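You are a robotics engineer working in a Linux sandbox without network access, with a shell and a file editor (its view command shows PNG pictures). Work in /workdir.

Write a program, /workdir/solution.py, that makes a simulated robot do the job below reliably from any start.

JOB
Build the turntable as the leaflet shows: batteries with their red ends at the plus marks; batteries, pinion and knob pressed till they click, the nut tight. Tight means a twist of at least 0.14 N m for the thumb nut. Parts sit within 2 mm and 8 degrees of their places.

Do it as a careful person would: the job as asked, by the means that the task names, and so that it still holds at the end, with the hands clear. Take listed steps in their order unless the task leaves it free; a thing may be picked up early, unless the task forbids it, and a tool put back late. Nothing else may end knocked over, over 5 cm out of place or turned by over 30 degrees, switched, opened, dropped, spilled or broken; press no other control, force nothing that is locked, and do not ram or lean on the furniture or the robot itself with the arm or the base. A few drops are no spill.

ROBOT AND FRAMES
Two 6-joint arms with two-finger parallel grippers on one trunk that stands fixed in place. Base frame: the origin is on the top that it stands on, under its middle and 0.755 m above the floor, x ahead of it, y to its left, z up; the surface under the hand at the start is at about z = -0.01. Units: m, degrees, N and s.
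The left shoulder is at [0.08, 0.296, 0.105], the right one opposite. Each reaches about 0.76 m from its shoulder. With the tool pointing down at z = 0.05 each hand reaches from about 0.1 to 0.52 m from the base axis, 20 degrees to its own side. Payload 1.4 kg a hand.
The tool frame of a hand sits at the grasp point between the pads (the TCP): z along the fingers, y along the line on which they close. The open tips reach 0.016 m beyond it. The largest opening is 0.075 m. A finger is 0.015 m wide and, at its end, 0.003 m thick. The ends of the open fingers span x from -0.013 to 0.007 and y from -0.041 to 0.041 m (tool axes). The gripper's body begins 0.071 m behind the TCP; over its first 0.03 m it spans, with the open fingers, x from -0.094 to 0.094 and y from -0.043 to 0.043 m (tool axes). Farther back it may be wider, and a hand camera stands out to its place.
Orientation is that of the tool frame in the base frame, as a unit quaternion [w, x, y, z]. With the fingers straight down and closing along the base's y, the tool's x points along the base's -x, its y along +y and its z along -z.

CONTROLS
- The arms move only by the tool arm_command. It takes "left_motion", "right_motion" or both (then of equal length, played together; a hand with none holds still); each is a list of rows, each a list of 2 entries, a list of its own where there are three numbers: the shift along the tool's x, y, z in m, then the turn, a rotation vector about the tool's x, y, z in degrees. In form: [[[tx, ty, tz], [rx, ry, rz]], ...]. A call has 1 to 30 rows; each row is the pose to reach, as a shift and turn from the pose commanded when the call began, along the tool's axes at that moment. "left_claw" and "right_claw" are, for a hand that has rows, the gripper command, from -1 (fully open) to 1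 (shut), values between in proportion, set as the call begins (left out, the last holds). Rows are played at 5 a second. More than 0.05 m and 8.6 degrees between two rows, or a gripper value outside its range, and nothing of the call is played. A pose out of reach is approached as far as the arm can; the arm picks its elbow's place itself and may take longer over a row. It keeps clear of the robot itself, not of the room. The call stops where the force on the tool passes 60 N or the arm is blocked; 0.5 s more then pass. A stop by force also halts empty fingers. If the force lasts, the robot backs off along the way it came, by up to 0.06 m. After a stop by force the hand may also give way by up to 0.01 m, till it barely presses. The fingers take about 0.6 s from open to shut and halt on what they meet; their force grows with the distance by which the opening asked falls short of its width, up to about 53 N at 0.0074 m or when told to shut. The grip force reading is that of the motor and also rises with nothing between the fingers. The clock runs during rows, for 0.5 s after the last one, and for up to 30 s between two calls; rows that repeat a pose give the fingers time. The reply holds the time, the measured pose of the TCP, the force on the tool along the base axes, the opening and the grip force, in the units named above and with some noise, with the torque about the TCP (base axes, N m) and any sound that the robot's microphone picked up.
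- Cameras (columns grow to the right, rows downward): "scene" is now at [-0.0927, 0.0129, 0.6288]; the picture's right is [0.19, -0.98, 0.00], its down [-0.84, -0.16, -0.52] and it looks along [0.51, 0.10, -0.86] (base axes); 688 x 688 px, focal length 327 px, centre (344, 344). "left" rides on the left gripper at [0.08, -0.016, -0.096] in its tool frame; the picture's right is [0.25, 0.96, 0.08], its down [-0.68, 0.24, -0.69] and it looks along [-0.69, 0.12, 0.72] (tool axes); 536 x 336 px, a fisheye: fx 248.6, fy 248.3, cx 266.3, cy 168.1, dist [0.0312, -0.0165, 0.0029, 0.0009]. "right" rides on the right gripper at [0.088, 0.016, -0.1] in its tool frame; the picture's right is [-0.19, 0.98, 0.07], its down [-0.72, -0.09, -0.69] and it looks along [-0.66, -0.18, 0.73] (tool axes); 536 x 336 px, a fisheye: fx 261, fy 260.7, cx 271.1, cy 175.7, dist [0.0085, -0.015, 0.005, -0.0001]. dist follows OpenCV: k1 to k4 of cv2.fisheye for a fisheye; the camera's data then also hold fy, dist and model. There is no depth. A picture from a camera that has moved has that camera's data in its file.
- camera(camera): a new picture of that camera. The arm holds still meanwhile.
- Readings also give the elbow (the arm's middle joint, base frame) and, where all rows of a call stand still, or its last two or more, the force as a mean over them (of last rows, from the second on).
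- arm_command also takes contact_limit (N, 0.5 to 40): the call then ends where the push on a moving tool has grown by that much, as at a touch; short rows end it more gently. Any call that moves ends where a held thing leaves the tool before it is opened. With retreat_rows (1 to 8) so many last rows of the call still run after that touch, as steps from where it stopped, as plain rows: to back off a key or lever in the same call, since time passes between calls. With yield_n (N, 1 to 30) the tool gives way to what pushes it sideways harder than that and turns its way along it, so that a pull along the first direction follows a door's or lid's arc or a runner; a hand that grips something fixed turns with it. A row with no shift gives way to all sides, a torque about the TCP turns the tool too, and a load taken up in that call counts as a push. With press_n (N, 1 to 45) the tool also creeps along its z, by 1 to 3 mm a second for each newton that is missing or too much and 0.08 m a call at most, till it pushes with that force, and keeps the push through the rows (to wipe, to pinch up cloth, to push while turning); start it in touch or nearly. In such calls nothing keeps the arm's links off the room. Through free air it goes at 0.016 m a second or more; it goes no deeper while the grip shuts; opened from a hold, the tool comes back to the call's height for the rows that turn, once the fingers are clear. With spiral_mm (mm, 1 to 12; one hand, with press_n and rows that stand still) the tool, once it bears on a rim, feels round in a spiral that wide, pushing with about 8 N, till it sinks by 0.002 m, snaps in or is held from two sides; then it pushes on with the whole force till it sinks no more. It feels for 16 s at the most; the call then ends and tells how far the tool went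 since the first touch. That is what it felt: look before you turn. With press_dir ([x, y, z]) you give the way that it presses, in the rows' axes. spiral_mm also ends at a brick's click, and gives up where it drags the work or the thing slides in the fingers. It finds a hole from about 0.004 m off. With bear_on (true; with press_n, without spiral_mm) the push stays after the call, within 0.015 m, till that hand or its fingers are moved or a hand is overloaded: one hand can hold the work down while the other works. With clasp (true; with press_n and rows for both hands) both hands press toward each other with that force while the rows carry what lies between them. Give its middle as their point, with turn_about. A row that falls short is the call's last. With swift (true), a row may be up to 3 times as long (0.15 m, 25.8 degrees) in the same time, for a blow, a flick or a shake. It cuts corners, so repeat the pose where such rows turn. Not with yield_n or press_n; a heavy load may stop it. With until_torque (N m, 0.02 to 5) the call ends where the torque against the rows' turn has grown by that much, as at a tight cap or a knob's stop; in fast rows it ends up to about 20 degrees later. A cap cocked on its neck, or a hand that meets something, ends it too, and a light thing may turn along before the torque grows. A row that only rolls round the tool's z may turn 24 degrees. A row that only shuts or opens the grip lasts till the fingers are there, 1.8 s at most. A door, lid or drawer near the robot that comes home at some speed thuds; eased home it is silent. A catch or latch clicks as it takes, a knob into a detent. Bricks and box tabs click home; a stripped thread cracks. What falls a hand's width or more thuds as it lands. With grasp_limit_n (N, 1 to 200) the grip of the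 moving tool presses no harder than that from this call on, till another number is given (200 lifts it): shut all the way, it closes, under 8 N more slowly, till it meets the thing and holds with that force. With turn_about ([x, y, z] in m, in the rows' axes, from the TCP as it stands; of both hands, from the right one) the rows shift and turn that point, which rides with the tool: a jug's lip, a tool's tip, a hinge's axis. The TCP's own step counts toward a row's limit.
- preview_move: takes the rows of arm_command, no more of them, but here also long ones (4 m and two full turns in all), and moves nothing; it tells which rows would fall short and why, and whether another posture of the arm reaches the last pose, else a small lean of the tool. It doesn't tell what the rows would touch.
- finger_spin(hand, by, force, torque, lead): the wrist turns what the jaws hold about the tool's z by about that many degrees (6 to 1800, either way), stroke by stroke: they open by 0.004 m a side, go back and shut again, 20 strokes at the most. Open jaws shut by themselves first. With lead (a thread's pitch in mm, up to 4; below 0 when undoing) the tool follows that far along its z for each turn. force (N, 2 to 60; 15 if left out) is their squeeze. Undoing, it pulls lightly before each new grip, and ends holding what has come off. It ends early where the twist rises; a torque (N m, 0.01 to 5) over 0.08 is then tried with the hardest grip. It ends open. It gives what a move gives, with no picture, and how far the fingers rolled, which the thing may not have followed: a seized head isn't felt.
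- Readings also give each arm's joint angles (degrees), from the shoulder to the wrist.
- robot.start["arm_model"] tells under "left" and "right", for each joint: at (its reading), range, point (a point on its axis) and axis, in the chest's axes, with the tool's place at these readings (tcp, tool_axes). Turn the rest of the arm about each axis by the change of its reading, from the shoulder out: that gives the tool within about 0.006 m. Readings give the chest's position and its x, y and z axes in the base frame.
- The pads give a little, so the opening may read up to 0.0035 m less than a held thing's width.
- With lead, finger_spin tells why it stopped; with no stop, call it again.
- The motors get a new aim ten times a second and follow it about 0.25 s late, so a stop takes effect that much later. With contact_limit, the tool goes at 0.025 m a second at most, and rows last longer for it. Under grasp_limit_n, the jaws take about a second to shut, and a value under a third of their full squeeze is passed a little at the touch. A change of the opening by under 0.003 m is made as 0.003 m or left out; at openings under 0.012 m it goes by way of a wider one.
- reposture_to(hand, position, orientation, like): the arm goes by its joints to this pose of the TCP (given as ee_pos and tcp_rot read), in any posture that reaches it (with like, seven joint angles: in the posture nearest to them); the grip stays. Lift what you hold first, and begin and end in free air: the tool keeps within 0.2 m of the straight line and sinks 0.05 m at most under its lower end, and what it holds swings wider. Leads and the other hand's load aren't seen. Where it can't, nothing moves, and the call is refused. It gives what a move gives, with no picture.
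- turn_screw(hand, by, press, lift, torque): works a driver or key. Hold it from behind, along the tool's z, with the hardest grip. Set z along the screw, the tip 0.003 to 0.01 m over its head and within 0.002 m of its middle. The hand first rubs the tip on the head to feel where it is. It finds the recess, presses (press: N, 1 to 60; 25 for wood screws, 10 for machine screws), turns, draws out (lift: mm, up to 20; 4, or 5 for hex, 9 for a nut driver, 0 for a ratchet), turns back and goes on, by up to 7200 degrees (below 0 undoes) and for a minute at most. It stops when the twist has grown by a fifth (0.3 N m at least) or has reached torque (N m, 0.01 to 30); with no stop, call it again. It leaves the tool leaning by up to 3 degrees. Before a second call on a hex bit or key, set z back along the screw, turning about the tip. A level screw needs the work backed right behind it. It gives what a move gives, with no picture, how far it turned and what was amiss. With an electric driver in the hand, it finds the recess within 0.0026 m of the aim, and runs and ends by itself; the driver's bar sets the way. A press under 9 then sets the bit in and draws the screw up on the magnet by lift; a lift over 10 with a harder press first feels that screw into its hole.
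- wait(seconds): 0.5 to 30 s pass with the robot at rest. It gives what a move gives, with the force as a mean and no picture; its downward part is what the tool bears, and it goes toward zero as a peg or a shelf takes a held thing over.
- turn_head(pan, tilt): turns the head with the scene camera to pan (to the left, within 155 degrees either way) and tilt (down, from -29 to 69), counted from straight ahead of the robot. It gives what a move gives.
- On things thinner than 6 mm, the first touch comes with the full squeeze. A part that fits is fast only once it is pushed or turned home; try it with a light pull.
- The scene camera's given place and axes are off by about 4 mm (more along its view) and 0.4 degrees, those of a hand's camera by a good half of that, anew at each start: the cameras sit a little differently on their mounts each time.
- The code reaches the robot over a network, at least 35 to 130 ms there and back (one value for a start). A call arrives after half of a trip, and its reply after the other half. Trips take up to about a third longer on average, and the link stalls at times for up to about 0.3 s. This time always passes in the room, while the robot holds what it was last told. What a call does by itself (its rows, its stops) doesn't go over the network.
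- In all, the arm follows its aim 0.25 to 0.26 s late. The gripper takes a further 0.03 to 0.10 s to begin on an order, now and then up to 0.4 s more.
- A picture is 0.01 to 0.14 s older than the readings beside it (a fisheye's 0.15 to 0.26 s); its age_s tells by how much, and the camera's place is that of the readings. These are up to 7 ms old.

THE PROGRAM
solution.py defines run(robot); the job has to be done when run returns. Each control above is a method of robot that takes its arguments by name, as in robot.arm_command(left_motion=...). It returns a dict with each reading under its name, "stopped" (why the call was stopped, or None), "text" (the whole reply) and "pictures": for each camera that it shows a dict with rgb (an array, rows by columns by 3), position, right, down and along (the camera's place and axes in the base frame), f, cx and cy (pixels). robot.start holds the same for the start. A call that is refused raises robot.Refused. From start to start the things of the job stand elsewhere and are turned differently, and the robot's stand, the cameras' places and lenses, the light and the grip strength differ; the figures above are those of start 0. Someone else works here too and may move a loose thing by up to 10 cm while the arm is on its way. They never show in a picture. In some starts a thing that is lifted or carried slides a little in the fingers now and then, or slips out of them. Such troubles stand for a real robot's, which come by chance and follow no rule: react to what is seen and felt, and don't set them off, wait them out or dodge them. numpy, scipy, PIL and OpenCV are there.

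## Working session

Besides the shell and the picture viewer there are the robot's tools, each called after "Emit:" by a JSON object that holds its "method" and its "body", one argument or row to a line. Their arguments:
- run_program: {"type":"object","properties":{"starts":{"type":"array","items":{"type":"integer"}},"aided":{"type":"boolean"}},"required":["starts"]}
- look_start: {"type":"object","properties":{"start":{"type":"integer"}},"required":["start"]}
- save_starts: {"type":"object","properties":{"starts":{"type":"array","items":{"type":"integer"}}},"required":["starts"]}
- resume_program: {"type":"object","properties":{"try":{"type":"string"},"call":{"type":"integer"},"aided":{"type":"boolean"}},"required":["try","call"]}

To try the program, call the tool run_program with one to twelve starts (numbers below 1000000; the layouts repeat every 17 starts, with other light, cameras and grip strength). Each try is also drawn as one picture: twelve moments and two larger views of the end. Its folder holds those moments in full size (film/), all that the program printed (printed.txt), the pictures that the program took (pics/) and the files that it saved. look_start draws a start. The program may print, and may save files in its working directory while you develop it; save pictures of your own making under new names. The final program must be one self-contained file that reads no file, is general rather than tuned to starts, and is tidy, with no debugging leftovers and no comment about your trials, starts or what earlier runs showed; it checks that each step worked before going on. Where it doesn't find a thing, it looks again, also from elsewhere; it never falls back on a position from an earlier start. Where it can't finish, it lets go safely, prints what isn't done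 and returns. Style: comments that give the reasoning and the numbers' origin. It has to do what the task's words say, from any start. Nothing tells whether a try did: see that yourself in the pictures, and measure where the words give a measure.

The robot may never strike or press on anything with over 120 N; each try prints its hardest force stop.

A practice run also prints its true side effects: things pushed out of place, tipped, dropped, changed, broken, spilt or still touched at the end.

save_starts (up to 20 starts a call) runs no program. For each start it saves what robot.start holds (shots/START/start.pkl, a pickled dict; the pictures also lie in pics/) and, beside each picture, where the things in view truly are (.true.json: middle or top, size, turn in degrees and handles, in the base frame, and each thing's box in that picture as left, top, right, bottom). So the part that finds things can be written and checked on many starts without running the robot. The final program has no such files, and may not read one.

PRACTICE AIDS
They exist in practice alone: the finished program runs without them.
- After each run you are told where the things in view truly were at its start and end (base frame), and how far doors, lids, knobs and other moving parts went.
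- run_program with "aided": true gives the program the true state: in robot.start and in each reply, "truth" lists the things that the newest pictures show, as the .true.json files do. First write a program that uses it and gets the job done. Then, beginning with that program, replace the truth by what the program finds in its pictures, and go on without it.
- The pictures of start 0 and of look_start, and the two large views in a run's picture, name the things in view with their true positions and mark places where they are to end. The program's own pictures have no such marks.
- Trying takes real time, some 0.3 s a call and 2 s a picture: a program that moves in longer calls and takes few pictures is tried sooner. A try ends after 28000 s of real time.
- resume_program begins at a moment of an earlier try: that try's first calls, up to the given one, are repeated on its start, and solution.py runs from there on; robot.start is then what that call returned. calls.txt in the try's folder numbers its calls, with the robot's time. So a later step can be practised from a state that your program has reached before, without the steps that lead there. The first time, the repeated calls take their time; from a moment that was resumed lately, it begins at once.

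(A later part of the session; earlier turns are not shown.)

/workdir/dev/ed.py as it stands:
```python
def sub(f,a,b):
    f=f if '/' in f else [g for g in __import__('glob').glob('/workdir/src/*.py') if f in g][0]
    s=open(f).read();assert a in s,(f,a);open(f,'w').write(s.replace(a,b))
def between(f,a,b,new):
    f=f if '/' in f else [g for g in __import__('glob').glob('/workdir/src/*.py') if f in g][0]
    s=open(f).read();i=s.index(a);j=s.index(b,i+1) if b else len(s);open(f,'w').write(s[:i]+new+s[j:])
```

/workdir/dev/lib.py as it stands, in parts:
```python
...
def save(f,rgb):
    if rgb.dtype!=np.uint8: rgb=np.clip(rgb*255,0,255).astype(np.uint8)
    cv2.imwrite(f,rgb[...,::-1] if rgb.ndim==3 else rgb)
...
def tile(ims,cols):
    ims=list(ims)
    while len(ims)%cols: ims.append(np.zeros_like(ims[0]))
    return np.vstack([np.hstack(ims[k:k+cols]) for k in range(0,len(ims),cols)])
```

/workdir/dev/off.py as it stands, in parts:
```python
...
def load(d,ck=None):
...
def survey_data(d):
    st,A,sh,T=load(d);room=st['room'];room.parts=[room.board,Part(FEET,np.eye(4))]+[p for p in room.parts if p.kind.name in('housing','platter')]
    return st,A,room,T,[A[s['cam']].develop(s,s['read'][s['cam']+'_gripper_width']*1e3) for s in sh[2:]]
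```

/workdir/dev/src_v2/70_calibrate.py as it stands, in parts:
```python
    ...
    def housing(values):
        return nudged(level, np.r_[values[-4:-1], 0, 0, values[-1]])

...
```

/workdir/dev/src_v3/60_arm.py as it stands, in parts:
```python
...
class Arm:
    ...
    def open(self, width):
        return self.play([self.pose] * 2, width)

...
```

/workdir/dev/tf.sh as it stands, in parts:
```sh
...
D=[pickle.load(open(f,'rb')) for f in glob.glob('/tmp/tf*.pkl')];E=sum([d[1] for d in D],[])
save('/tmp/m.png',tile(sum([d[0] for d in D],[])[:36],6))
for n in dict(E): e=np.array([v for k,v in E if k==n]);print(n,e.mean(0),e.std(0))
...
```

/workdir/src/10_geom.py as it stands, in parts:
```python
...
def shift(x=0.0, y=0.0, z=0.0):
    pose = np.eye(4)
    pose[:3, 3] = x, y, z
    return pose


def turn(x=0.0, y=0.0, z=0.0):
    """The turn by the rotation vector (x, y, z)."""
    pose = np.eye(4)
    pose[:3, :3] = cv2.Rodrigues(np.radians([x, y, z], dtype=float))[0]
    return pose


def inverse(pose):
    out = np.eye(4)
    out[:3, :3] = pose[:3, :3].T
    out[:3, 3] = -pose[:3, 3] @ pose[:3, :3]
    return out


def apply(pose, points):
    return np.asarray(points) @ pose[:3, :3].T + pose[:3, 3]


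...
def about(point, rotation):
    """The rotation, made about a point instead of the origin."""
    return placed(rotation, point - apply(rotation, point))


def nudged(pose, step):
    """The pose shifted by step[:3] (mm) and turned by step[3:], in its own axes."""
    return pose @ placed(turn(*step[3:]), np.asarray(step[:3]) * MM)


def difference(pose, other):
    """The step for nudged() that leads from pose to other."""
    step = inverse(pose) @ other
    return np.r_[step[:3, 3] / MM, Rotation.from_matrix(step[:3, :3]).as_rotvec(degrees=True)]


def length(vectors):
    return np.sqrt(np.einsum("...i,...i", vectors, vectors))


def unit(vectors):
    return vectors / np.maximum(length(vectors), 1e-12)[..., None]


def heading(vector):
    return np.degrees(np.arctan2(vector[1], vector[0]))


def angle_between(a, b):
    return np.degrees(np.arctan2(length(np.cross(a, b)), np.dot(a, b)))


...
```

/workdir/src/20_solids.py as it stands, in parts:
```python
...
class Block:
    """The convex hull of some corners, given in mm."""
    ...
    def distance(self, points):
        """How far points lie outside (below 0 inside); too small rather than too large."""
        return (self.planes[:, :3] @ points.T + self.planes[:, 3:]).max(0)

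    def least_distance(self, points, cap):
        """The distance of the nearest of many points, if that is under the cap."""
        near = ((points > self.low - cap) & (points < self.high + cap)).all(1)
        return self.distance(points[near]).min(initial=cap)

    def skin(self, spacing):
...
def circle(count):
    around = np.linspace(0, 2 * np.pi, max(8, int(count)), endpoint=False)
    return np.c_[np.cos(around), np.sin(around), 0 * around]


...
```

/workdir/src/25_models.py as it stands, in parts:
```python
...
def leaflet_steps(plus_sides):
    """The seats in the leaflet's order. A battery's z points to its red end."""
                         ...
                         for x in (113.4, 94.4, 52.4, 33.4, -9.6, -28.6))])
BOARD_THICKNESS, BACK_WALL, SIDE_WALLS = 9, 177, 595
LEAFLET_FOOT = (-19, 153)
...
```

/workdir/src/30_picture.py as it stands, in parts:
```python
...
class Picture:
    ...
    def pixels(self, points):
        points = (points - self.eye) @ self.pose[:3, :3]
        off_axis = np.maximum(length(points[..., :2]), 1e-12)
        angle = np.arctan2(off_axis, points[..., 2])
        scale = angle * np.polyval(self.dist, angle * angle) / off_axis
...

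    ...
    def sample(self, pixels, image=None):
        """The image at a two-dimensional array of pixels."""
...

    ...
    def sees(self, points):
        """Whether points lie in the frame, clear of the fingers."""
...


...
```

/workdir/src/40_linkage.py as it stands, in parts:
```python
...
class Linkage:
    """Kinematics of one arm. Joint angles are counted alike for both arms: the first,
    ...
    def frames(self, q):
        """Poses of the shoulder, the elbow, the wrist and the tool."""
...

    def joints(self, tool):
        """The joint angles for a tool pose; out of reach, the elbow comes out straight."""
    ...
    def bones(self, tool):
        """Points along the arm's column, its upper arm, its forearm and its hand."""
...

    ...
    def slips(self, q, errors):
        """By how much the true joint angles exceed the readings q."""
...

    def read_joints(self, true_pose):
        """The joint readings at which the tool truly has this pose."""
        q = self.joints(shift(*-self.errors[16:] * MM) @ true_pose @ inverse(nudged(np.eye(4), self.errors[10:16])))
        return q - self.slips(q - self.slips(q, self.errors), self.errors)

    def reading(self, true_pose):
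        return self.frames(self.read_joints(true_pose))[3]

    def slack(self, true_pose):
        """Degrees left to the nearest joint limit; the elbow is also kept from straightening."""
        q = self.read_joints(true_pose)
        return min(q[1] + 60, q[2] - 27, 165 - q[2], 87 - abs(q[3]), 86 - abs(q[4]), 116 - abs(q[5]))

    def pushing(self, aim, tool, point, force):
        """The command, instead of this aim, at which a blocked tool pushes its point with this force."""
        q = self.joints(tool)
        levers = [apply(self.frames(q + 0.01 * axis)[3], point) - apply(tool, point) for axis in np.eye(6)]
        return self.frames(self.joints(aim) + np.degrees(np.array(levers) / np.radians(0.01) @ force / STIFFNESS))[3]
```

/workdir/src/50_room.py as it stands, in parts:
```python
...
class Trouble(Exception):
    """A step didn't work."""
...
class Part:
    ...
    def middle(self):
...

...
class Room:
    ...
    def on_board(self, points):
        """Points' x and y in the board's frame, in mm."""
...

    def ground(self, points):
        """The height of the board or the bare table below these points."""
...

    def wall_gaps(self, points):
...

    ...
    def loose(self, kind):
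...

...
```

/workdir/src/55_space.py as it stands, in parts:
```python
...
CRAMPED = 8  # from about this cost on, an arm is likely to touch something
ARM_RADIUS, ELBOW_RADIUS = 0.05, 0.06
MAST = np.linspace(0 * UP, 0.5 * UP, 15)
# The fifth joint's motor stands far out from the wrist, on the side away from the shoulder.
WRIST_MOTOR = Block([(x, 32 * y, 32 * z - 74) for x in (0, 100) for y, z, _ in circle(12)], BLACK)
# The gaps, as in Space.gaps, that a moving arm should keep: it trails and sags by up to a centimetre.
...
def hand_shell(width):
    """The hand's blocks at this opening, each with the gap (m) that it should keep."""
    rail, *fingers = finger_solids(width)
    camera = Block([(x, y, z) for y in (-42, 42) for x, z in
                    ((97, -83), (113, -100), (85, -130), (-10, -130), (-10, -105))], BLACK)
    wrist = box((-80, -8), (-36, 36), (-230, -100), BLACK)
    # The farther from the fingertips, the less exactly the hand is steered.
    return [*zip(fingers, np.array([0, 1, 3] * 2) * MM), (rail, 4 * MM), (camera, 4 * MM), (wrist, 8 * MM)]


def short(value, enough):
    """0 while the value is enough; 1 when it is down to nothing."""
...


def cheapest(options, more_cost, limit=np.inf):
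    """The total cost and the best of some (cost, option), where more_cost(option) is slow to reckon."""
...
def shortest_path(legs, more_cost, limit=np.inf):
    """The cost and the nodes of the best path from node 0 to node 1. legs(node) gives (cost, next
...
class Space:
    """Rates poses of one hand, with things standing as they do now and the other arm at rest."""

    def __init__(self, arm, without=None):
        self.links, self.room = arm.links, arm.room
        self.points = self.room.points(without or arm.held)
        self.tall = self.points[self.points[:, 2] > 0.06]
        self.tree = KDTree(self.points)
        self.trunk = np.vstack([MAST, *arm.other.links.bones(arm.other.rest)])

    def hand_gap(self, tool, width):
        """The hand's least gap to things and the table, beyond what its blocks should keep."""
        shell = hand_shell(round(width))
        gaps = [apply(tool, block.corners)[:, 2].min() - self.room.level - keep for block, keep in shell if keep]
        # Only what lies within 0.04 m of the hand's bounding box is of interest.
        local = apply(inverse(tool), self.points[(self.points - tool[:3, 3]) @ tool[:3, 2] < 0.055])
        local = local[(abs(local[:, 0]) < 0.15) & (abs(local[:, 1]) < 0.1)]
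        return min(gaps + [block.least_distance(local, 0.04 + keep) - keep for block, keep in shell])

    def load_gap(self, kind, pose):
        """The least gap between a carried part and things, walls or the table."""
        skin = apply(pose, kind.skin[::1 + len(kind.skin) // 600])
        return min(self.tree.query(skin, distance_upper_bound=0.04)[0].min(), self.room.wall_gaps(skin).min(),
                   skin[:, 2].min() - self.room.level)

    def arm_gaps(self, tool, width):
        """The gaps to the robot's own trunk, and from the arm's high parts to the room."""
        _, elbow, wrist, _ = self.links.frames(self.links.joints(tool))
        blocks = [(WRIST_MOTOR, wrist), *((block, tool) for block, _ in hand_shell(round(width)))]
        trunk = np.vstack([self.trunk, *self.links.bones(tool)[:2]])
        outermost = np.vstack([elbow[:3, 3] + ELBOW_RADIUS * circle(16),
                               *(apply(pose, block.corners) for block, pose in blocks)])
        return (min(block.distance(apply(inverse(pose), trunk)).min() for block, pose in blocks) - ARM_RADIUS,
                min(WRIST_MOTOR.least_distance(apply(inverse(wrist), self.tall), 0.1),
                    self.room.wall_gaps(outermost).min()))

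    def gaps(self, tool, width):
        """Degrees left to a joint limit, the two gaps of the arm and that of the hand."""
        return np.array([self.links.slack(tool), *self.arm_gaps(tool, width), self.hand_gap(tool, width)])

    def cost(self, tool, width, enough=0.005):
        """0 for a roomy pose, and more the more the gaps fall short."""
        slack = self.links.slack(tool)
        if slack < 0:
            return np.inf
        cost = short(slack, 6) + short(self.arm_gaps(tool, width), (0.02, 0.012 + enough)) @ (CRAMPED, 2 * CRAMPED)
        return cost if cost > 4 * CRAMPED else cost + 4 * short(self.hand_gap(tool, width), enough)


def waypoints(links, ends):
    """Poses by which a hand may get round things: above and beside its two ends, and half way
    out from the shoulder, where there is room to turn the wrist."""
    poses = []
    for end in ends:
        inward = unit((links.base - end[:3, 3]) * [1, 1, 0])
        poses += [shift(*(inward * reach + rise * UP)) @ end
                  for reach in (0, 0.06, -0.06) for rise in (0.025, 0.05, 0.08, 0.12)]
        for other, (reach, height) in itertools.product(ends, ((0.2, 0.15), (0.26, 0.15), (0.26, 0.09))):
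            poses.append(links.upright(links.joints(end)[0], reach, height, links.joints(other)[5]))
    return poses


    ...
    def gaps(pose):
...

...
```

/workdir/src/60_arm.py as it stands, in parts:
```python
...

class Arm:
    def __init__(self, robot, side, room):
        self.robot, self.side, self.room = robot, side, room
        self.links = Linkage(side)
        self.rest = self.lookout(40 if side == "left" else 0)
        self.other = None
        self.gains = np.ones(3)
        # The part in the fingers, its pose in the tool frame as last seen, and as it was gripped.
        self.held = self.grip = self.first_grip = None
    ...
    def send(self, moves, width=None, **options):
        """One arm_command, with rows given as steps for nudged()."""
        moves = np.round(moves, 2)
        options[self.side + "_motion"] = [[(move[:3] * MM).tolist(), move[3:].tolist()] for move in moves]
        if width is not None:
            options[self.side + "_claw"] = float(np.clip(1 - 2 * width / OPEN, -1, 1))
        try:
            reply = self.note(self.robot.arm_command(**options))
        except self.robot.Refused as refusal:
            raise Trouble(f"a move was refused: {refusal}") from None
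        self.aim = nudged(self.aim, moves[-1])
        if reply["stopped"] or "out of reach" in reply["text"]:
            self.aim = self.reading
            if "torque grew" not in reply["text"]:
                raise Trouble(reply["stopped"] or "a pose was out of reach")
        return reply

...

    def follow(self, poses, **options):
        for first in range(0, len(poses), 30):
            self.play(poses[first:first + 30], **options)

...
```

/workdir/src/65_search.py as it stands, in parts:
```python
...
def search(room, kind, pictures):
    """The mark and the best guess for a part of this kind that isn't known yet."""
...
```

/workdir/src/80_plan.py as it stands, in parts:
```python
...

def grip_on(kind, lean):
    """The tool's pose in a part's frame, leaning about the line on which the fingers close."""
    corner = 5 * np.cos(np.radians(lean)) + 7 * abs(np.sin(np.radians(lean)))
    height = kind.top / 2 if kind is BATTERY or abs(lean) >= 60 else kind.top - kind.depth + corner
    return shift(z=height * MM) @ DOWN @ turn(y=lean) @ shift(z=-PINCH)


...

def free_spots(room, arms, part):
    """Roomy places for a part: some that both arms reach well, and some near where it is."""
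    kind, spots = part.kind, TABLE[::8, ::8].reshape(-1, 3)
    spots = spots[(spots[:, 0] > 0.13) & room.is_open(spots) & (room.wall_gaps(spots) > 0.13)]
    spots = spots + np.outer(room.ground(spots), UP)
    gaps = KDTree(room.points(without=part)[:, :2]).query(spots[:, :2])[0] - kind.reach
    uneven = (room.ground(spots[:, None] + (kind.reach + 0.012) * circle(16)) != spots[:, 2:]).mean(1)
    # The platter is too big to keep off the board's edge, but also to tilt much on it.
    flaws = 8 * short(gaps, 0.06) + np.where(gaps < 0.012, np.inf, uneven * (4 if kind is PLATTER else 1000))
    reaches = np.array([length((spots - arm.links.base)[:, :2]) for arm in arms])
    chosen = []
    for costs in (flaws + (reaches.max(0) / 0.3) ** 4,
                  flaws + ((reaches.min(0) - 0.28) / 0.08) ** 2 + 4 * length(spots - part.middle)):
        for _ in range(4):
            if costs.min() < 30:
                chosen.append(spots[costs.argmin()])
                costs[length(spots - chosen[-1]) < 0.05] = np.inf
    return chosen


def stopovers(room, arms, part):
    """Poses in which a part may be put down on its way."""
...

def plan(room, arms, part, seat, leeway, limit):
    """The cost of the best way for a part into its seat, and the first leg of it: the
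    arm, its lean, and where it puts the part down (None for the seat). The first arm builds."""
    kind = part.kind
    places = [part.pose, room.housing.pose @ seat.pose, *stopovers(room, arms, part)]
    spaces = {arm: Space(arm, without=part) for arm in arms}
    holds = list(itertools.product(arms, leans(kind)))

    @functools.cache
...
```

```bash
cd /workdir && cat > /tmp/t2.py <<'F'
import sys,re;sys.path.insert(0,'/workdir/dev')
from off import *
o=pickle.load(open('runs/031_start12/prev.pkl','rb'));L=Linkage('right');B=[];line=''
for k,P,t in o:
    m=re.search(r'\(row (\d+): ([^;]*);',t)
    if not m: s='  -  '
    else:
        i=int(m[1])-1;p=P[i];r=length((p[:3,3]-L.base)[:2])*1e3+3
        bl=[b for b,_ in hand_shell(75)];tr=np.vstack(L.bones(p)[:2])
        d=[b.distance(apply(inverse(p),tr)) for b in bl];j=np.argmin([x.min() for x in d])
        s=f"{r:.0f}{'' if 'body' in m[2] else '?'}:{d[j].min()*1e3:.0f}b{j}z{tr[d[j].argmin(),2]*1e3:.0f}"
        if 'body' in m[2] and i: B.append((P[i-1],p))
    line+=f'{s:15}'
    if k[3]==-25 and k[0]==0: print(k[:3],line)
    if k[3]==-25: line=''
pickle.dump(B,open('/tmp/B.pkl','wb'))
print([ (a[0][1:],a[2][28:36],b[2][28:36]) for a,b in zip(o[:60],o[60:]) if a[2][:36]!=b[2][:36]])
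F
python /tmp/t2.py
```

```text
(0, 0, -45) 73:17b7z166    79:21b7z164    61:7b7z165     
(0, 0, -30) 103:20b7z170   103:16b7z169   85:10b7z169    
(0, 0, -15) 133:23b7z138   133:25b7z138   109:7b7z138    
(0, 0, 0) 163:24b7z105   157:25b7z105   133:7b7z105    
(0, 0, 20) 191:30b7z52    185:21b7z66    155:-1b7z79    
(0, 45, -45) 61:24b3z13     223?:103b7z152 61:17b3z26     
(0, 45, -30) 67:28b3z0      73:40b7z105    91:27b7z137    
(0, 45, -15) 85:20b7z105    91:37b7z92     127:25b7z171   
(0, 45, 0) 121:30b7z105   109:30b5z105   151:21b7z138   
(0, 45, 20) 155:27b7z105     -            185:23b7z79    
(0, 90, -45) 73:21b3z26     223?:127b4z315 73:21b3z26     
(0, 90, -30) 91:39b3z13     85:32b3z0      85:33b3z13     
(0, 90, -15) 109:37b4z105   109:39b4z105   103:35b4z105   
(0, 90, 0) 121:32b4z92    127:34b4z92    109:26b5z92    
(0, 90, 20)   -              -              -            
(0, -90, -45) 73:21b0z26     73:21b0z26     223?:127b1z315 
(0, -90, -30) 91:39b0z13     85:33b0z13     91:36b0z0      
(0, -90, -15) 109:37b1z105   97:30b1z105    109:39b1z105   
(0, -90, 0) 121:32b1z92    109:26b2z92    127:34b1z92    
(0, -90, 20)   -              -              -            
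[((0, -45, 25), ' row 25,', ' row 26,'), ((0, -30, -25), ' row 24,', ' row 25,'), ((0, -15, 25), ' row 16,', ' row 17,'), ((0, -15, -25), ' row 20,', ' row 21,'), ((0, 0, 25), ' row 12,', ' row 13,'), ((0, 0, -25), ' row 16,', ' row 17,'), ((0, 20, -25), ' row 29,', ''), ((45, -45, 0), ' row 28,', ' row 29,'), ((45, -30, 0), ' row 27,', ' row 28,'), ((45, -30, 25), ' row 26,', ' row 27,'), ((45, -15, -25), ' row 17,', ' row 18,'), ((45, 20, 25), '', ' row 26,'), ((90, -45, 0), ' row 26,', ' row 1, '), ((90, -45, -25), ' row 26,', ' row 23,'), ((90, -30, 0), ' row 23,', ' row 24,'), ((90, -30, 25), ' row 24,', ' row 22,'), ((90, -15, 0), ' row 20,', ' row 21,'), ((90, -15, 25), ' row 20,', ' row 19,'), ((90, -15, -25), ' row 21,', ' row 22,'), ((90, 0, 0), ' row 18,', ' row 19,'), ((90, 0, 25), ' row 17,', ' row 15,'), ((90, 20, 25), '', ' row 29,'), ((-90, -45, 0), ' row 26,', ' row 1, '), ((-90, -45, 25), ' row 26,', ' row 19,'), ((-90, -30, 0), ' row 23,', ' row 20,'), ((-90, -30, 25), ' row 24,', ' row 18,'), ((-90, -30, -25), ' row 23,', ' row 22,'), ((-90, -15, 0), ' row 20,', ' row 17,'), ((-90, -15, 25), ' row 22,', ' row 16,'), ((-90, 0, 0), ' row 18,', ' row 15,'), ((-90, 0, 25), ' row 20,', ' row 14,'), ((-90, 20, 0), '', ' row 28,'), ((-90, 20, 25), '', ' row 28,'), ((-90, 20, -25), '', ' row 28,')]
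```

View /workdir/runs/031_start12/film.png

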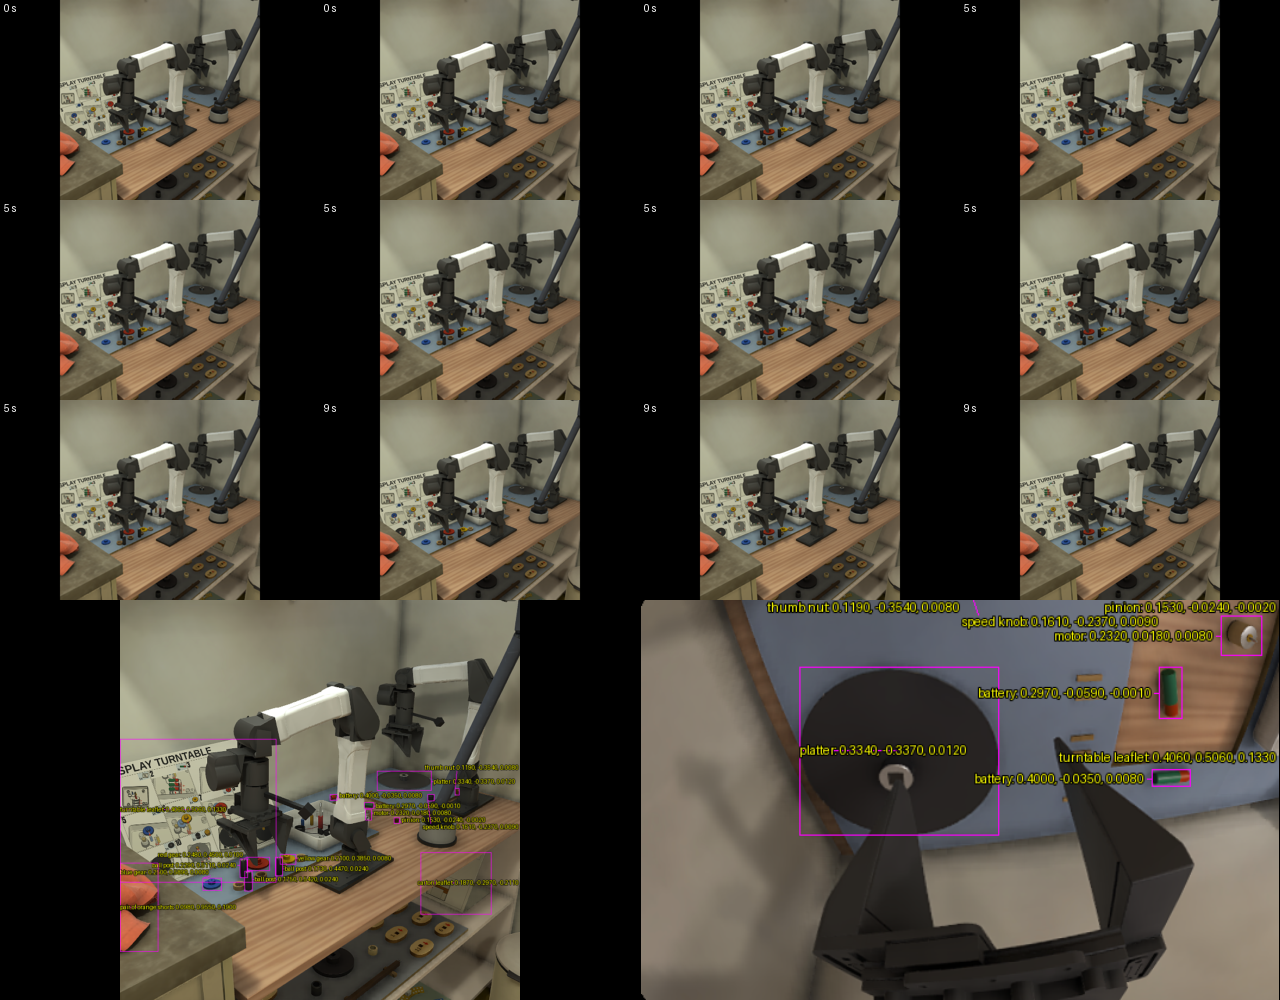

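```bash
cd /workdir && cat > /tmp/t2.py <<'F'
import sys,re;sys.path.insert(0,'/workdir/dev')
from off import *
ims=[]
for d in (47,26,15,12):
    st,A,room,T,P=survey_data(f'runs/030_start{d}')
    for cx,cy in ((175,-130),(175,-400),(-60,-585)):
        g=np.mgrid[50:-50:-.333,50:-50:-.333].transpose(1,2,0)+[cx,cy]
        pts=apply(room.board.pose,np.dstack([g,np.full(g.shape[:2],-9.)])*MM);c=pts[150,150]
        v=min([v for v in P if v.sees(c+.03*circle(8)).all()],key=lambda v:length((v.eye-c)*[1,1,.5]))
        im=np.clip(v.sample(v.pixels(pts))*255,0,255).astype(np.uint8)[:300,:300].copy()
        for k in range(0,300,30):
            cv2.line(im,(0,k),(10,k),(255,0,0));cv2.line(im,(k,0),(k,10),(255,0,0))
        cv2.circle(im,(150,150),2,(255,0,0),-1)
        cv2.putText(im,f'{d} {cx},{cy} eye {(apply(inverse(room.board.pose),v.eye)*1e3).round()}',(3,294),0,.4,(255,255,0),1);ims.append(im)
save('/tmp/m.png',tile(ims,6))
F
python /tmp/t2.py
```

```text
(no output)
```

View /tmp/m.png

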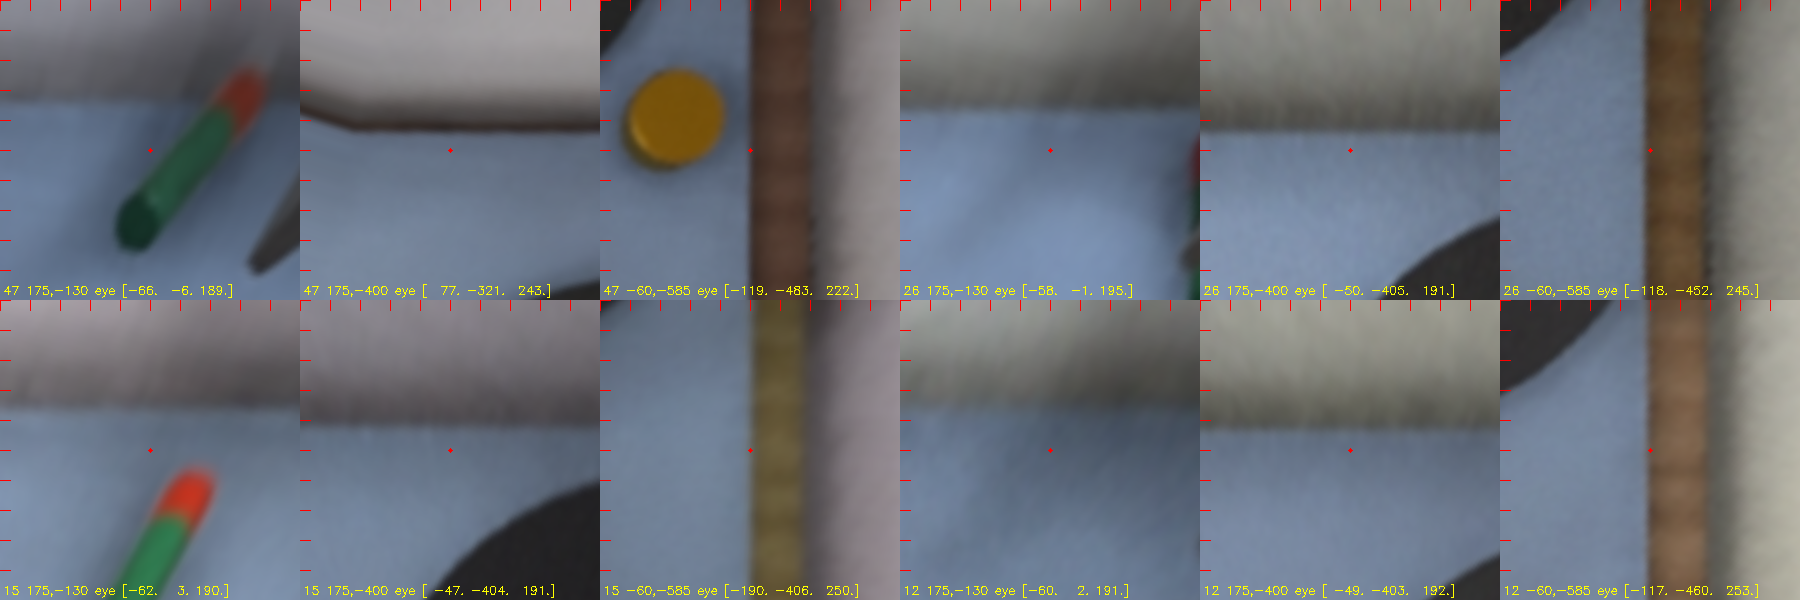

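```bash
cd /workdir && python - <<'F'
import sys;sys.path.insert(0,'/workdir/dev')
from ed import *
sub('25_','9, 177, 595','9, 183, 603')
sub('55_','for x in (0, 100) for','for x in (0, 104) for')
sub('55_','''ARM_RADIUS, ELBOW_RADIUS = 0.05, 0.06
MAST = np.linspace(0 * UP, 0.5 * UP, 15)''','''ARM_RADIUS, ELBOW_RADIUS = 0.036, 0.06
MAST = np.linspace(0 * UP, 0.15 * UP, 6)  # higher up it leans away backward''')
sub('55_',"wrist = box((-80, -8), (-36, 36), (-230, -100), BLACK)","wrist = Block([(30 * x - 44, 30 * y, z) for x, y, _ in circle(10) for z in (-200, -100)], BLACK)")
sub('55_',"(wrist, 8 * MM)","(wrist, 12 * MM)")
between('55_',"        trunk = np.vstack([self.trunk,","    def gaps(",'''        outermost = np.vstack([elbow[:3, 3] + ELBOW_RADIUS * circle(16),
                               *(apply(pose, block.corners) for block, pose in blocks)])
        # The other arm rests only about where it should, so it is given a wider berth.
        trunk = [(np.vstack(self.links.bones(tool)[:2]), ARM_RADIUS), (self.trunk, ARM_RADIUS + 0.025)]
        return (min(block.distance(apply(inverse(pose), bones)).min() - radius
                    for block, pose in blocks for bones, radius in trunk),
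                min(WRIST_MOTOR.least_distance(apply(inverse(wrist), self.tall), 0.1),
                    self.room.wall_gaps(outermost).min()))

''')
sub('55_',"(0.02, 0.012 + enough)) @ (CRAMPED, 2 * CRAMPED)","0.01 + enough) @ (CRAMPED, 2 * CRAMPED)")
between('80_','def grip_on','def free_spots','''def grips(kind, fine):
    """(lean, height): the hand leans about the line on which the fingers close, and they hold the
    part this high (mm) on its axis. Near the table a hand leans by little more than 45 degrees,
    so leans near 45 serve to stand a part up. The fine ones are for parts in cramped places."""
    upright, halfway = (0, 12, 24, 36), (43, 47, 52)
    lying = np.arange(60, 136, 7.5 if fine else 15) if kind.rolls else ()
    found = [(lean, kind.top / 2) for lean in lying]
    if kind is BATTERY:
        found += [(lean, kind.top / 2) for lean in halfway]
        found += itertools.product((*halfway, *lying) if fine else (), (8, kind.top - 8))
    else:
        for lean in upright + halfway:
            corner = 5 * np.cos(np.radians(lean)) + 7 * np.sin(np.radians(lean))
            found.append((lean, min(kind.top - 2, kind.top - kind.depth + corner)))
    return sorted({(side * lean, height) for lean, height in found for side in (-1, 1)})


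def opening_for(kind, pose, tool):
    """The opening that lets the fingers, 22 mm broad near their tips, pass a part that may lie askew."""
    skew = np.arcsin(min(0.8, abs(pose[:3, 2] @ tool[:3, 1])))
    return kind.width / np.cos(skew) + 22 * np.tan(skew) + SPARE


def grasps(room, kind, pose, grip, skews=(0,)):
    """(cost, tool pose) for the ways to hold a part at this pose with this grip."""
    lean, height = grip
    # All parts but the red gear are round where they are held.
    spins = SPINS[::len(SPINS) // 4] if kind is RED_GEAR else turn(z=heading(pose[2, :3])) @ SPINS
    pinched, options = pose @ shift(z=height * MM), []
    for skew in skews:
        tools = about(pinched[:3, 3], turn(z=skew)) @ pinched @ spins @ (DOWN @ turn(y=lean) @ shift(z=-PINCH))
        # Where the fingertips would meet the ground, they have to hold the part higher up.
        tips = (TIPS * [1, kind.width / 2 + 2.5, 1] * MM) @ tools[:, :3, :3].swapaxes(1, 2) + tools[:, None, :3, 3]
        rises = (room.ground(tips) + 0.5 * MM - tips[..., 2]).max(1, initial=0)
        tools[:, 2, 3] += rises
        tilts = np.degrees(np.arccos(-tools[:, 2, 2].clip(-1, 1)))
        costs = (tilts / 20) ** 2 + (rises / MM / 1.5) ** 2 + (tools[:, 2, 1] / 0.3) ** 2 + (skew / 15) ** 2
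        usable = (tilts < 57) & (rises < 4 * MM)
        options += zip(costs[usable], tools[usable])
    return options


def best_grasp(space, options, opening, leeway):
    """The cost and the pose of the best of these grasps that has room; opening is a function of the pose."""
    def cost(tool):
        cramp = space.cost(tool, opening(tool))
        return cramp if cramp < leeway * CRAMPED else np.inf

    return cheapest([(flaw + (space.links.joints(tool)[5] / 150) ** 2, tool) for flaw, tool in options], cost)


''')
between('80_','def plan(',None,'''class Leg:
    """One carry: the arm takes the part with this tool pose, and lets go of it at the stop or in its seat."""

    def __init__(self, part, arm, tool, stop):
        self.part, self.arm, self.tool, self.stop = part, arm, tool, stop


def plan(room, arms, part, seat, leeway, limit):
    """The cost and the first leg of the best way for a part into its seat. The first arm builds."""
    kind, fine = part.kind, leeway > 1
    places = [part.pose, room.housing.pose @ seat.pose, *stopovers(room, arms, part)]
    spaces = {arm: Space(arm, without=part) for arm in arms}
    holds = set(itertools.product(range(len(arms)), grips(kind, fine)))
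    # Closing fingers turn a long part that lies askew between them.
    skews = (0, 20, -20, 40, -40) if fine and kind.height > 3 * kind.radius and abs(part.pose[2, 2]) < 0.7 else (0,)

    @functools.cache
    def options(place, grip):
        return grasps(room, kind, places[place], grip, skews if place == 0 else (0,))

    def least(place, grip):
        return min((cost for cost, _ in options(place, grip)), default=np.inf)

    @functools.cache
    def best(place, hold):
        def opening(tool):
            return kind.width + SPARE_AT_SEAT if place == 1 else opening_for(kind, places[place], tool)

        return best_grasp(spaces[arms[hold[0]]], options(place, hold[1]), opening, leeway)

    # The nodes are places, by their numbers, and holds; each step joins one with the other.
    def steps_from(node):
        for other in range(1, len(places)) if node in holds else holds:
            (arm, grip), place = (node, other) if node in holds else (other, node)
            if place != 1 and length(places[place][:3, 3] - arms[arm].links.base) < (0.5 if place else 0.68):
                yield 2 + 0.3 * arm + least(place, grip), other
            elif place == 1 and arm == 0 and (kind is not BATTERY or grip[1] == kind.top / 2):
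                # A leaning hand matters most at the seat, where it has to be exact.
                yield 6 * least(place, grip), other

    def more_cost(a, b):
        hold, place = (a, b) if a in holds else (b, a)
        return best(place, hold)[0] - least(place, hold[1])

    cost, path = shortest_path(steps_from, more_cost, limit)
    log('plan', kind.name, part.middle * 1e3, round(cost, 1), [(n[0], *np.round(n[1]).tolist()) if n in holds else (places[n][:3, 3] * 1e3).round().tolist() for n in path])
    return cost, path and Leg(part, arms[path[1][0]], best(*path[:2])[1], None if path[2] == 1 else places[path[2]])


def next_leg(room, arms, seat):
    """The first leg for the part that is easiest to bring to a seat."""
    for leeway in (1, 1.3, 3):
        best = np.inf, None
        for part in sorted(room.loose(seat.kind), key=lambda part: length(part.middle - room.housing.middle)):
            best = min(best, plan(room, arms, part, seat, leeway, best[0] - 1), key=lambda entry: entry[0])
        if best[1]:
            return best[1]
    raise Trouble(f"no hand gets at the {seat.kind.name}")
''')
F
cat > dev/tp.py <<'F'
import sys;sys.path.insert(0,'/workdir/dev')
from off import *
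for d in sys.argv[1:]:
    st=pickle.load(open(f'/tmp/room{d}.pkl','rb'));room=st['room'];arms=st['arms'];t0=time.time();o=[]
    for a in arms: a.reading=a.links.reading(a.rest)
    for seat in leaflet_steps([-1]*3):
        s=seat.kind.name[:4].upper()
        for i in range(4):
            t1=time.time()
            try: g=next_leg(room,arms,seat)
            except Trouble as e: s+=' FAIL';part=room.loose(seat.kind)[0];s+=str((part.middle*1e3).round());break
            part=g.part;t=g.tool;w=opening_for(part.kind,part.pose,t);c=Space(g.arm,part).cost(t,w)
            s+=f' {g.arm.side[0]}{angle_between(t[:3,2],-part.pose[:3,2]):.0f}'+(f'(c{c:.0f} t{angle_between(t[:3,2],-UP):.0f} w{w:.0f})' if c>2 or t[2,2]>-.99 else '')+(f'[{time.time()-t1:.0f}s]' if time.time()-t1>4 else '')
            if g.stop is None: break
            part.pose=g.stop
        part.seat=seat.pose;room.place(room.housing,room.housing.pose)
        if s[4:]!=' l0': o.append(s)
    print(d,round(time.time()-t0),'; '.join(o))
F
python dev/tp.py 18 47 12 15 > /tmp/o1 & python dev/tp.py 34 26 20 23 >/tmp/o2; wait; cat /tmp/o1 /tmp/o2
```

```text
18 66 BATT r90[24s] l90[8s]; BATT r90[12s] l105(c0 t15 w28)[5s]; BATT r75(c0 t16 w28)[7s] l90; MOTO r0 l0; PLAT r0 l0; SPEE r36(c0 t36 w34) l0; THUM r0 l0
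47 160 BATT l90(c0 t19 w28)[10s]; BATT l90(c0 t18 w28); BATT r101(c1 t18 w49)[11s] l90; BALL l0[18s]; BALL l90[15s] l47(c7 t43 w30)[16s] l0; PLAT r0 l0; SPEE r112(c24 t42 w34)[36s] r90[20s] l47(c5 t43 w34)[28s]; THUM r36(c1 t36 w42) l0
12 121 BATT l90; BATT l90; BATT r75(c1 t23 w28) l90; BALL l0[23s]; BALL l0[23s]; BALL l0[23s]; BALL l90[21s] l47(c7 t43 w30)[20s] l0; PLAT r0 l0; SPEE r12(c0 t12 w34) l0; THUM r24(c23 t24 w42) l0
15 9 BATT l90; BATT l90; BATT l105(c8 t33 w28); PLAT r0 l0; THUM r12(c0 t12 w42) l0
34 38 BATT l105(c0 t16 w28)[7s]; BATT l105(c0 t23 w28); BATT r90(c6 t24 w28) l90; BALL l47(c7 t43 w30)[22s] l0; PLAT r0 l0; SPEE r0 l0; THUM r0 l0
26 10 BATT l90; BATT l90(c0 t16 w28); BATT l120(c8 t30 w28) l90; PLAT r0 l0; SPEE r0 l0; THUM r12(c0 t12 w42) l0
20 30 BATT l90[12s]; BATT l90[6s]; BATT l90(c0 t12 w28); MOTO r0 l0; PINI r0 l0; PLAT r0 l0; SPEE r0 l0; THUM r12(c0 t12 w42) l0
23 47 BATT r90[15s] l90; BATT r135(c2 t45 w28)[5s] r90 l90; BATT r104(c0 t20 w36)[16s] l90; PLAT r0 l0; SPEE l24(c1 t24 w34) l0; THUM r0 l0
```

```bash
cd /workdir && cat > /tmp/t1.py <<'F'
import sys;sys.path.insert(0,'/workdir/dev')
from off import *
for d,xy in ((47,(147,-316)),(12,(118,-357))):
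    st=pickle.load(open(f'/tmp/room{d}.pkl','rb'));room=st['room'];arms=st['arms']
    part=min(room.parts,key=lambda p:length(p.middle[:2]*1e3-xy));k=part.kind
    room.parts=[p for p in room.parts if p.kind in (NUT,KNOB,FEET,BOARD)]
    print(d,k.name,part.middle*1e3,part.pose[:3,2],'wall',room.wall_gaps(part.middle)*1e3,'board',room.on_board(part.middle),room.level)
    o=[]
    for a in arms[1:]:
        sp=Space(a,part)
        for l in grips(k,True):
            for c,t in grasps(room,k,part.pose,l):
                g=sp.gaps(t,k.width+14)
                if g[0]>-25: o.append((sp.cost(t,k.width+14),a.side,np.round(l),round(c,1),g*[1,1e3,1e3,1e3],a.links.joints(t).round()))
    for e in sorted(o,key=lambda e:e[0]+e[3])[:5]: print('  ',round(e[0],1),*e[1:])
F
python /tmp/t1.py;python -m cProfile -o /tmp/prof dev/tp.py 34 && python - <<'F' | cut -c1-150 | tail -24
import pstats
pstats.Stats('/tmp/prof').sort_stats('cumtime').print_stats(22)
F
```

```text
47 speed knob [ 146.71 -315.56    2.34] [-1.    0.05 -0.  ] wall 160.09329216299153 board [-190.54 -442.91] 0.0017368502058756898
   24.5 right [105.   8.] 8.2 [ 20.14 -10.89  17.69   2.93] [-30.   4. 139.  65.  18.  36.]
   23.9 right [112.   8.] 13.7 [15.59 -2.3  17.22 -4.12] [-30.  14. 134.  69.  18.  40.]
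   26.3 right [105.   8.] 12.1 [17.91 -1.86  1.35  0.69] [-34.   8. 138.  67.  21.  42.]
   37.0 right [120.   8.] 2.5 [ 20.83 -17.24 100.     2.94] [ -2.   9. 136.  65.  -5.  -4.]
   29.8 right [112.   8.] 9.7 [ 17.73 -11.4   31.99  -0.58] [-26.  11. 136.  67.  16.  34.]
12 thumb nut [ 118.42 -356.81    4.09] [-0. -0.  1.] wall 88.20935973855762 board [-171.79 -514.79] 0.00021235822473826844
   23.0 right [24. 12.] 1.4 [ 18.   -10.31  22.62   3.84] [ -2.  -9. 148.  63. -12.  27.]
   21.8 right [36 13] 3.2 [19.31 -8.95 39.54  2.05] [ 11.   2. 147.  64. -16.  24.]
   22.4 right [36 13] 3.2 [20.84 -9.4  38.87  2.27] [  7.   4. 145.  64. -15.  22.]
   25.6 right [24. 12.] 1.4 [ 16.81 -11.04  19.95   2.  ] [  2. -11. 149.  63. -12.  29.]
   27.2 right [24. 12.] 1.4 [ 19.13 -12.65  26.     4.74] [ -5.  -8. 147.  63. -11.  25.]
34 43 BATT l105(c0 t16 w28)[8s]; BATT l105(c0 t23 w28); BATT r90(c6 t24 w28) l90; BALL l47(c7 t43 w30)[25s] l0; PLAT r0 l0; SPEE r0 l0; THUM r0 l0
    525/1    0.005    0.000   43.264   43.264 {built-in method builtins.exec}
        1    0.002    0.002   43.264   43.264 dev/tp.py:1(<module>)
       20    0.024    0.001   42.383    2.119 /workdir/src/80_plan.py:148(next_leg)
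       29    0.006    0.000   42.358    1.461 /workdir/src/80_plan.py:106(plan)
       29    0.039    0.001   41.307    1.424 /workdir/src/55_space.py:44(shortest_path)
     3006    0.013    0.000   40.089    0.013 /workdir/src/80_plan.py:139(more_cost)
     3006    0.011    0.000   40.041    0.013 /workdir/src/80_plan.py:122(best)
     3006    0.067    0.000   40.030    0.013 /workdir/src/80_plan.py:56(best_grasp)
     3006    0.047    0.000   37.033    0.012 /workdir/src/55_space.py:32(cheapest)
    27710    0.038    0.000   36.953    0.001 /workdir/src/80_plan.py:58(cost)
    27730    0.125    0.000   36.779    0.001 /workdir/src/55_space.py:106(cost)
    12162    0.287    0.000   14.049    0.001 /workdir/src/55_space.py:89(arm_gaps)
    27730    0.072    0.000   11.641    0.000 /workdir/src/40_linkage.py:100(slack)
    27732    0.332    0.000   11.547    0.000 /workdir/src/40_linkage.py:92(read_joints)
     6318    4.085    0.001   10.797    0.002 /workdir/src/55_space.py:74(hand_gap)
    79868    1.980    0.000    8.613    0.000 /workdir/src/40_linkage.py:30(frames)
    55464    0.515    0.000    7.941    0.000 /workdir/src/40_linkage.py:70(slips)
   702552    1.826    0.000    7.716    0.000 /workdir/src/10_geom.py:12(turn)
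    89139    2.443    0.000    7.371    0.000 /workdir/src/40_linkage.py:38(joints)
    69024    2.279    0.000    5.174    0.000 /workdir/src/20_solids.py:100(least_distance)
   168635    0.146    0.000    4.983    0.000 {built-in method builtins.min}
   255402    0.355    0.000    4.795    0.000 /workdir/src/55_space.py:97(<genexpr>)
```

```bash
cd /workdir && python - <<'F'
import sys;sys.path.insert(0,'/workdir/dev')
from ed import *
between('40_','    def read_joints','    def pushing','''    def reading(self, true_pose):
        """The reading at which the tool truly has this pose."""
        q = self.joints(shift(*-self.errors[16:] * MM) @ true_pose @ inverse(nudged(np.eye(4), self.errors[10:16])))
        return self.frames(q - self.slips(q - self.slips(q, self.errors), self.errors))[3]

    def slack(self, true_pose):
        """Degrees left to the nearest joint limit; the elbow is also kept from straightening."""
        q = self.joints(shift(*-self.errors[16:] * MM) @ true_pose) - self.errors[:6]
        return min(q[1] + 60, q[2] - 28, 165 - q[2], 86.5 - abs(q[3]), 86 - abs(q[4]), 116 - abs(q[5]))

''')
between('55_','    def __init__(self, arm, without','    def load_gap','''    def __init__(self, arm, without=None):
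        self.arm, self.links, self.room = arm, arm.links, arm.room
        points = self.room.points(without or arm.held)
        self.tall, self.tree = points[points[:, 2] > 0.06], KDTree(points)
        self.columns = np.ascontiguousarray(np.c_[points, np.ones(len(points))].T, np.float32)
        self.trunk = np.vstack([MAST, *arm.other.links.bones(arm.other.rest)])

    def hand_gap(self, tool, width):
        """The hand's least gap to things and the table, beyond what its blocks should keep."""
        shell = hand_shell(round(width))
        gaps = [apply(tool, block.corners)[:, 2].min() - self.room.level - keep for block, keep in shell if keep]
        # Only what lies within 0.04 m of the hand's bounding box is of interest.
        x, y, z = local = np.float32(inverse(tool)[:3]) @ self.columns
        local = local[:, (abs(x) < 0.15) & (abs(y) < 0.1) & (z < 0.055)].T
        return min(gaps + [block.least_distance(local, 0.04 + keep) - keep for block, keep in shell])

''')
between('55_','    def cost(','def waypoints','''    def cost(self, tool, width, enough=0.005, ask=False):
        """0 for a roomy pose, and more the more the gaps fall short. The trunk's
        model is rough, so where it alone is in the way, the robot may be asked."""
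        slack = self.links.slack(tool)
        if slack < 0:
            return np.inf
        to_trunk, to_room = self.arm_gaps(tool, width)
        cost = short(slack, 6) + 2 * CRAMPED * short(to_room, 0.01 + enough)
        if cost < 4 * CRAMPED:
            cost += 4 * short(self.hand_gap(tool, width), enough)
        if ask and cost < CRAMPED / 2 and -0.016 < to_trunk < 0.004 and self.arm.reaches(tool):
            to_trunk = 0.004 + to_trunk / 10
        return cost + CRAMPED * short(to_trunk, 0.01 + enough)


''')
sub('20_','''        near = ((points > self.low - cap) & (points < self.high + cap)).all(1)
        return self.distance(points[near]).min(initial=cap)
''','''        return self.distance(points).min(initial=cap)
''')
sub('80_',"space.cost(tool, opening(tool))","space.cost(tool, opening(tool), ask=leeway > 1)")
sub('80_','''    return cheapest([(flaw + (space.links.joints(tool)[5] / 150) ** 2, tool) for flaw, tool in options], cost)''','''    return cheapest(options, cost, 10 * leeway + CRAMPED)''')
sub('80_','return cramp if cramp','return cramp + (space.links.joints(tool)[5] / 150) ** 2 if cramp')
sub('80_',"usable = (tilts < 57) & (rises < 4 * MM)","usable = (tilts < 57) & (rises < 4 * MM) & (costs < 14)")
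sub('60_','    def follow(','''    def reaches(self, pose):
        """Whether the robot can take this pose, and one 4 mm nearer to the arm's column, without meeting itself."""
        nearer = shift(*4 * MM * unit((self.links.base - pose[:3, 3]) * [1, 1, 0])) @ pose
        moves = [difference(self.reading, self.links.reading(each)) for each in (pose, nearer)]
        return "short" not in self.robot.preview_move(**{self.side + "_motion": as_rows(moves)})["text"]

    def follow(''')
sub('60_','''        moves = np.round(moves, 2)
        options[self.side + "_motion"] = [[(move[:3] * MM).tolist(), move[3:].tolist()] for move in moves]
''','''        options[self.side + "_motion"] = as_rows(moves)
''')
sub('60_','class Arm:','''def as_rows(moves):
    return [[(move[:3] * MM).tolist(), move[3:].tolist()] for move in np.round(moves, 2)]


class Arm:''')
sub('dev/tp.py',"a.reading=a.links.reading(a.rest)","a.reading=a.links.reading(a.rest);a.reaches=lambda t:True")
F
python -m cProfile -o /tmp/prof dev/tp.py 47 && python - <<'F' | cut -c1-150 | tail -24
import pstats
pstats.Stats('/tmp/prof').sort_stats('cumtime').print_stats(22)
F
```

```text
47 74 BATT l90(c0 t19 w28)[6s]; BATT l90(c0 t18 w28); BATT FAIL[519. -43.   6.]; BALL l0[10s]; BALL l90[9s] l47(c7 t43 w30)[9s] l0; PLAT r0 l0; SPEE r105(c25 t33 w34)[18s] l47(c5 t43 w34)[14s]; THUM r36(c1 t36 w42) l0
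    525/1    0.005    0.000   74.604   74.604 {built-in method builtins.exec}
        1    0.002    0.002   74.604   74.604 dev/tp.py:1(<module>)
       20    0.042    0.002   73.726    3.686 /workdir/src/80_plan.py:148(next_leg)
       32    0.010    0.000   73.683    2.303 /workdir/src/80_plan.py:106(plan)
       32    0.096    0.003   72.539    2.267 /workdir/src/55_space.py:44(shortest_path)
     9369    0.034    0.000   69.693    0.007 /workdir/src/80_plan.py:139(more_cost)
     9369    0.025    0.000   69.583    0.007 /workdir/src/80_plan.py:122(best)
     9369    0.011    0.000   69.558    0.007 /workdir/src/80_plan.py:56(best_grasp)
     9369    0.132    0.000   69.547    0.007 /workdir/src/55_space.py:32(cheapest)
    95711    0.128    0.000   69.321    0.001 /workdir/src/80_plan.py:58(cost)
    95730    0.325    0.000   68.027    0.001 /workdir/src/55_space.py:106(cost)
    41646    0.823    0.000   43.079    0.001 /workdir/src/55_space.py:89(arm_gaps)
   557586    0.444    0.000   15.628    0.000 {built-in method builtins.min}
    39594    5.322    0.000   15.295    0.000 /workdir/src/55_space.py:74(hand_gap)
   874566    1.100    0.000   15.093    0.000 /workdir/src/55_space.py:97(<genexpr>)
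   185500    4.813    0.000   14.643    0.000 /workdir/src/40_linkage.py:38(joints)
  1230950    9.153    0.000   12.692    0.000 /workdir/src/20_solids.py:96(distance)
    41729    0.426    0.000   10.982    0.000 /workdir/src/40_linkage.py:53(bones)
   912580    2.268    0.000    9.577    0.000 /workdir/src/10_geom.py:12(turn)
   397992    0.238    0.000    8.837    0.000 /workdir/src/20_solids.py:100(least_distance)
    95730    0.771    0.000    8.768    0.000 /workdir/src/40_linkage.py:97(slack)
    83381    2.014    0.000    8.560    0.000 /workdir/src/40_linkage.py:30(frames)
```

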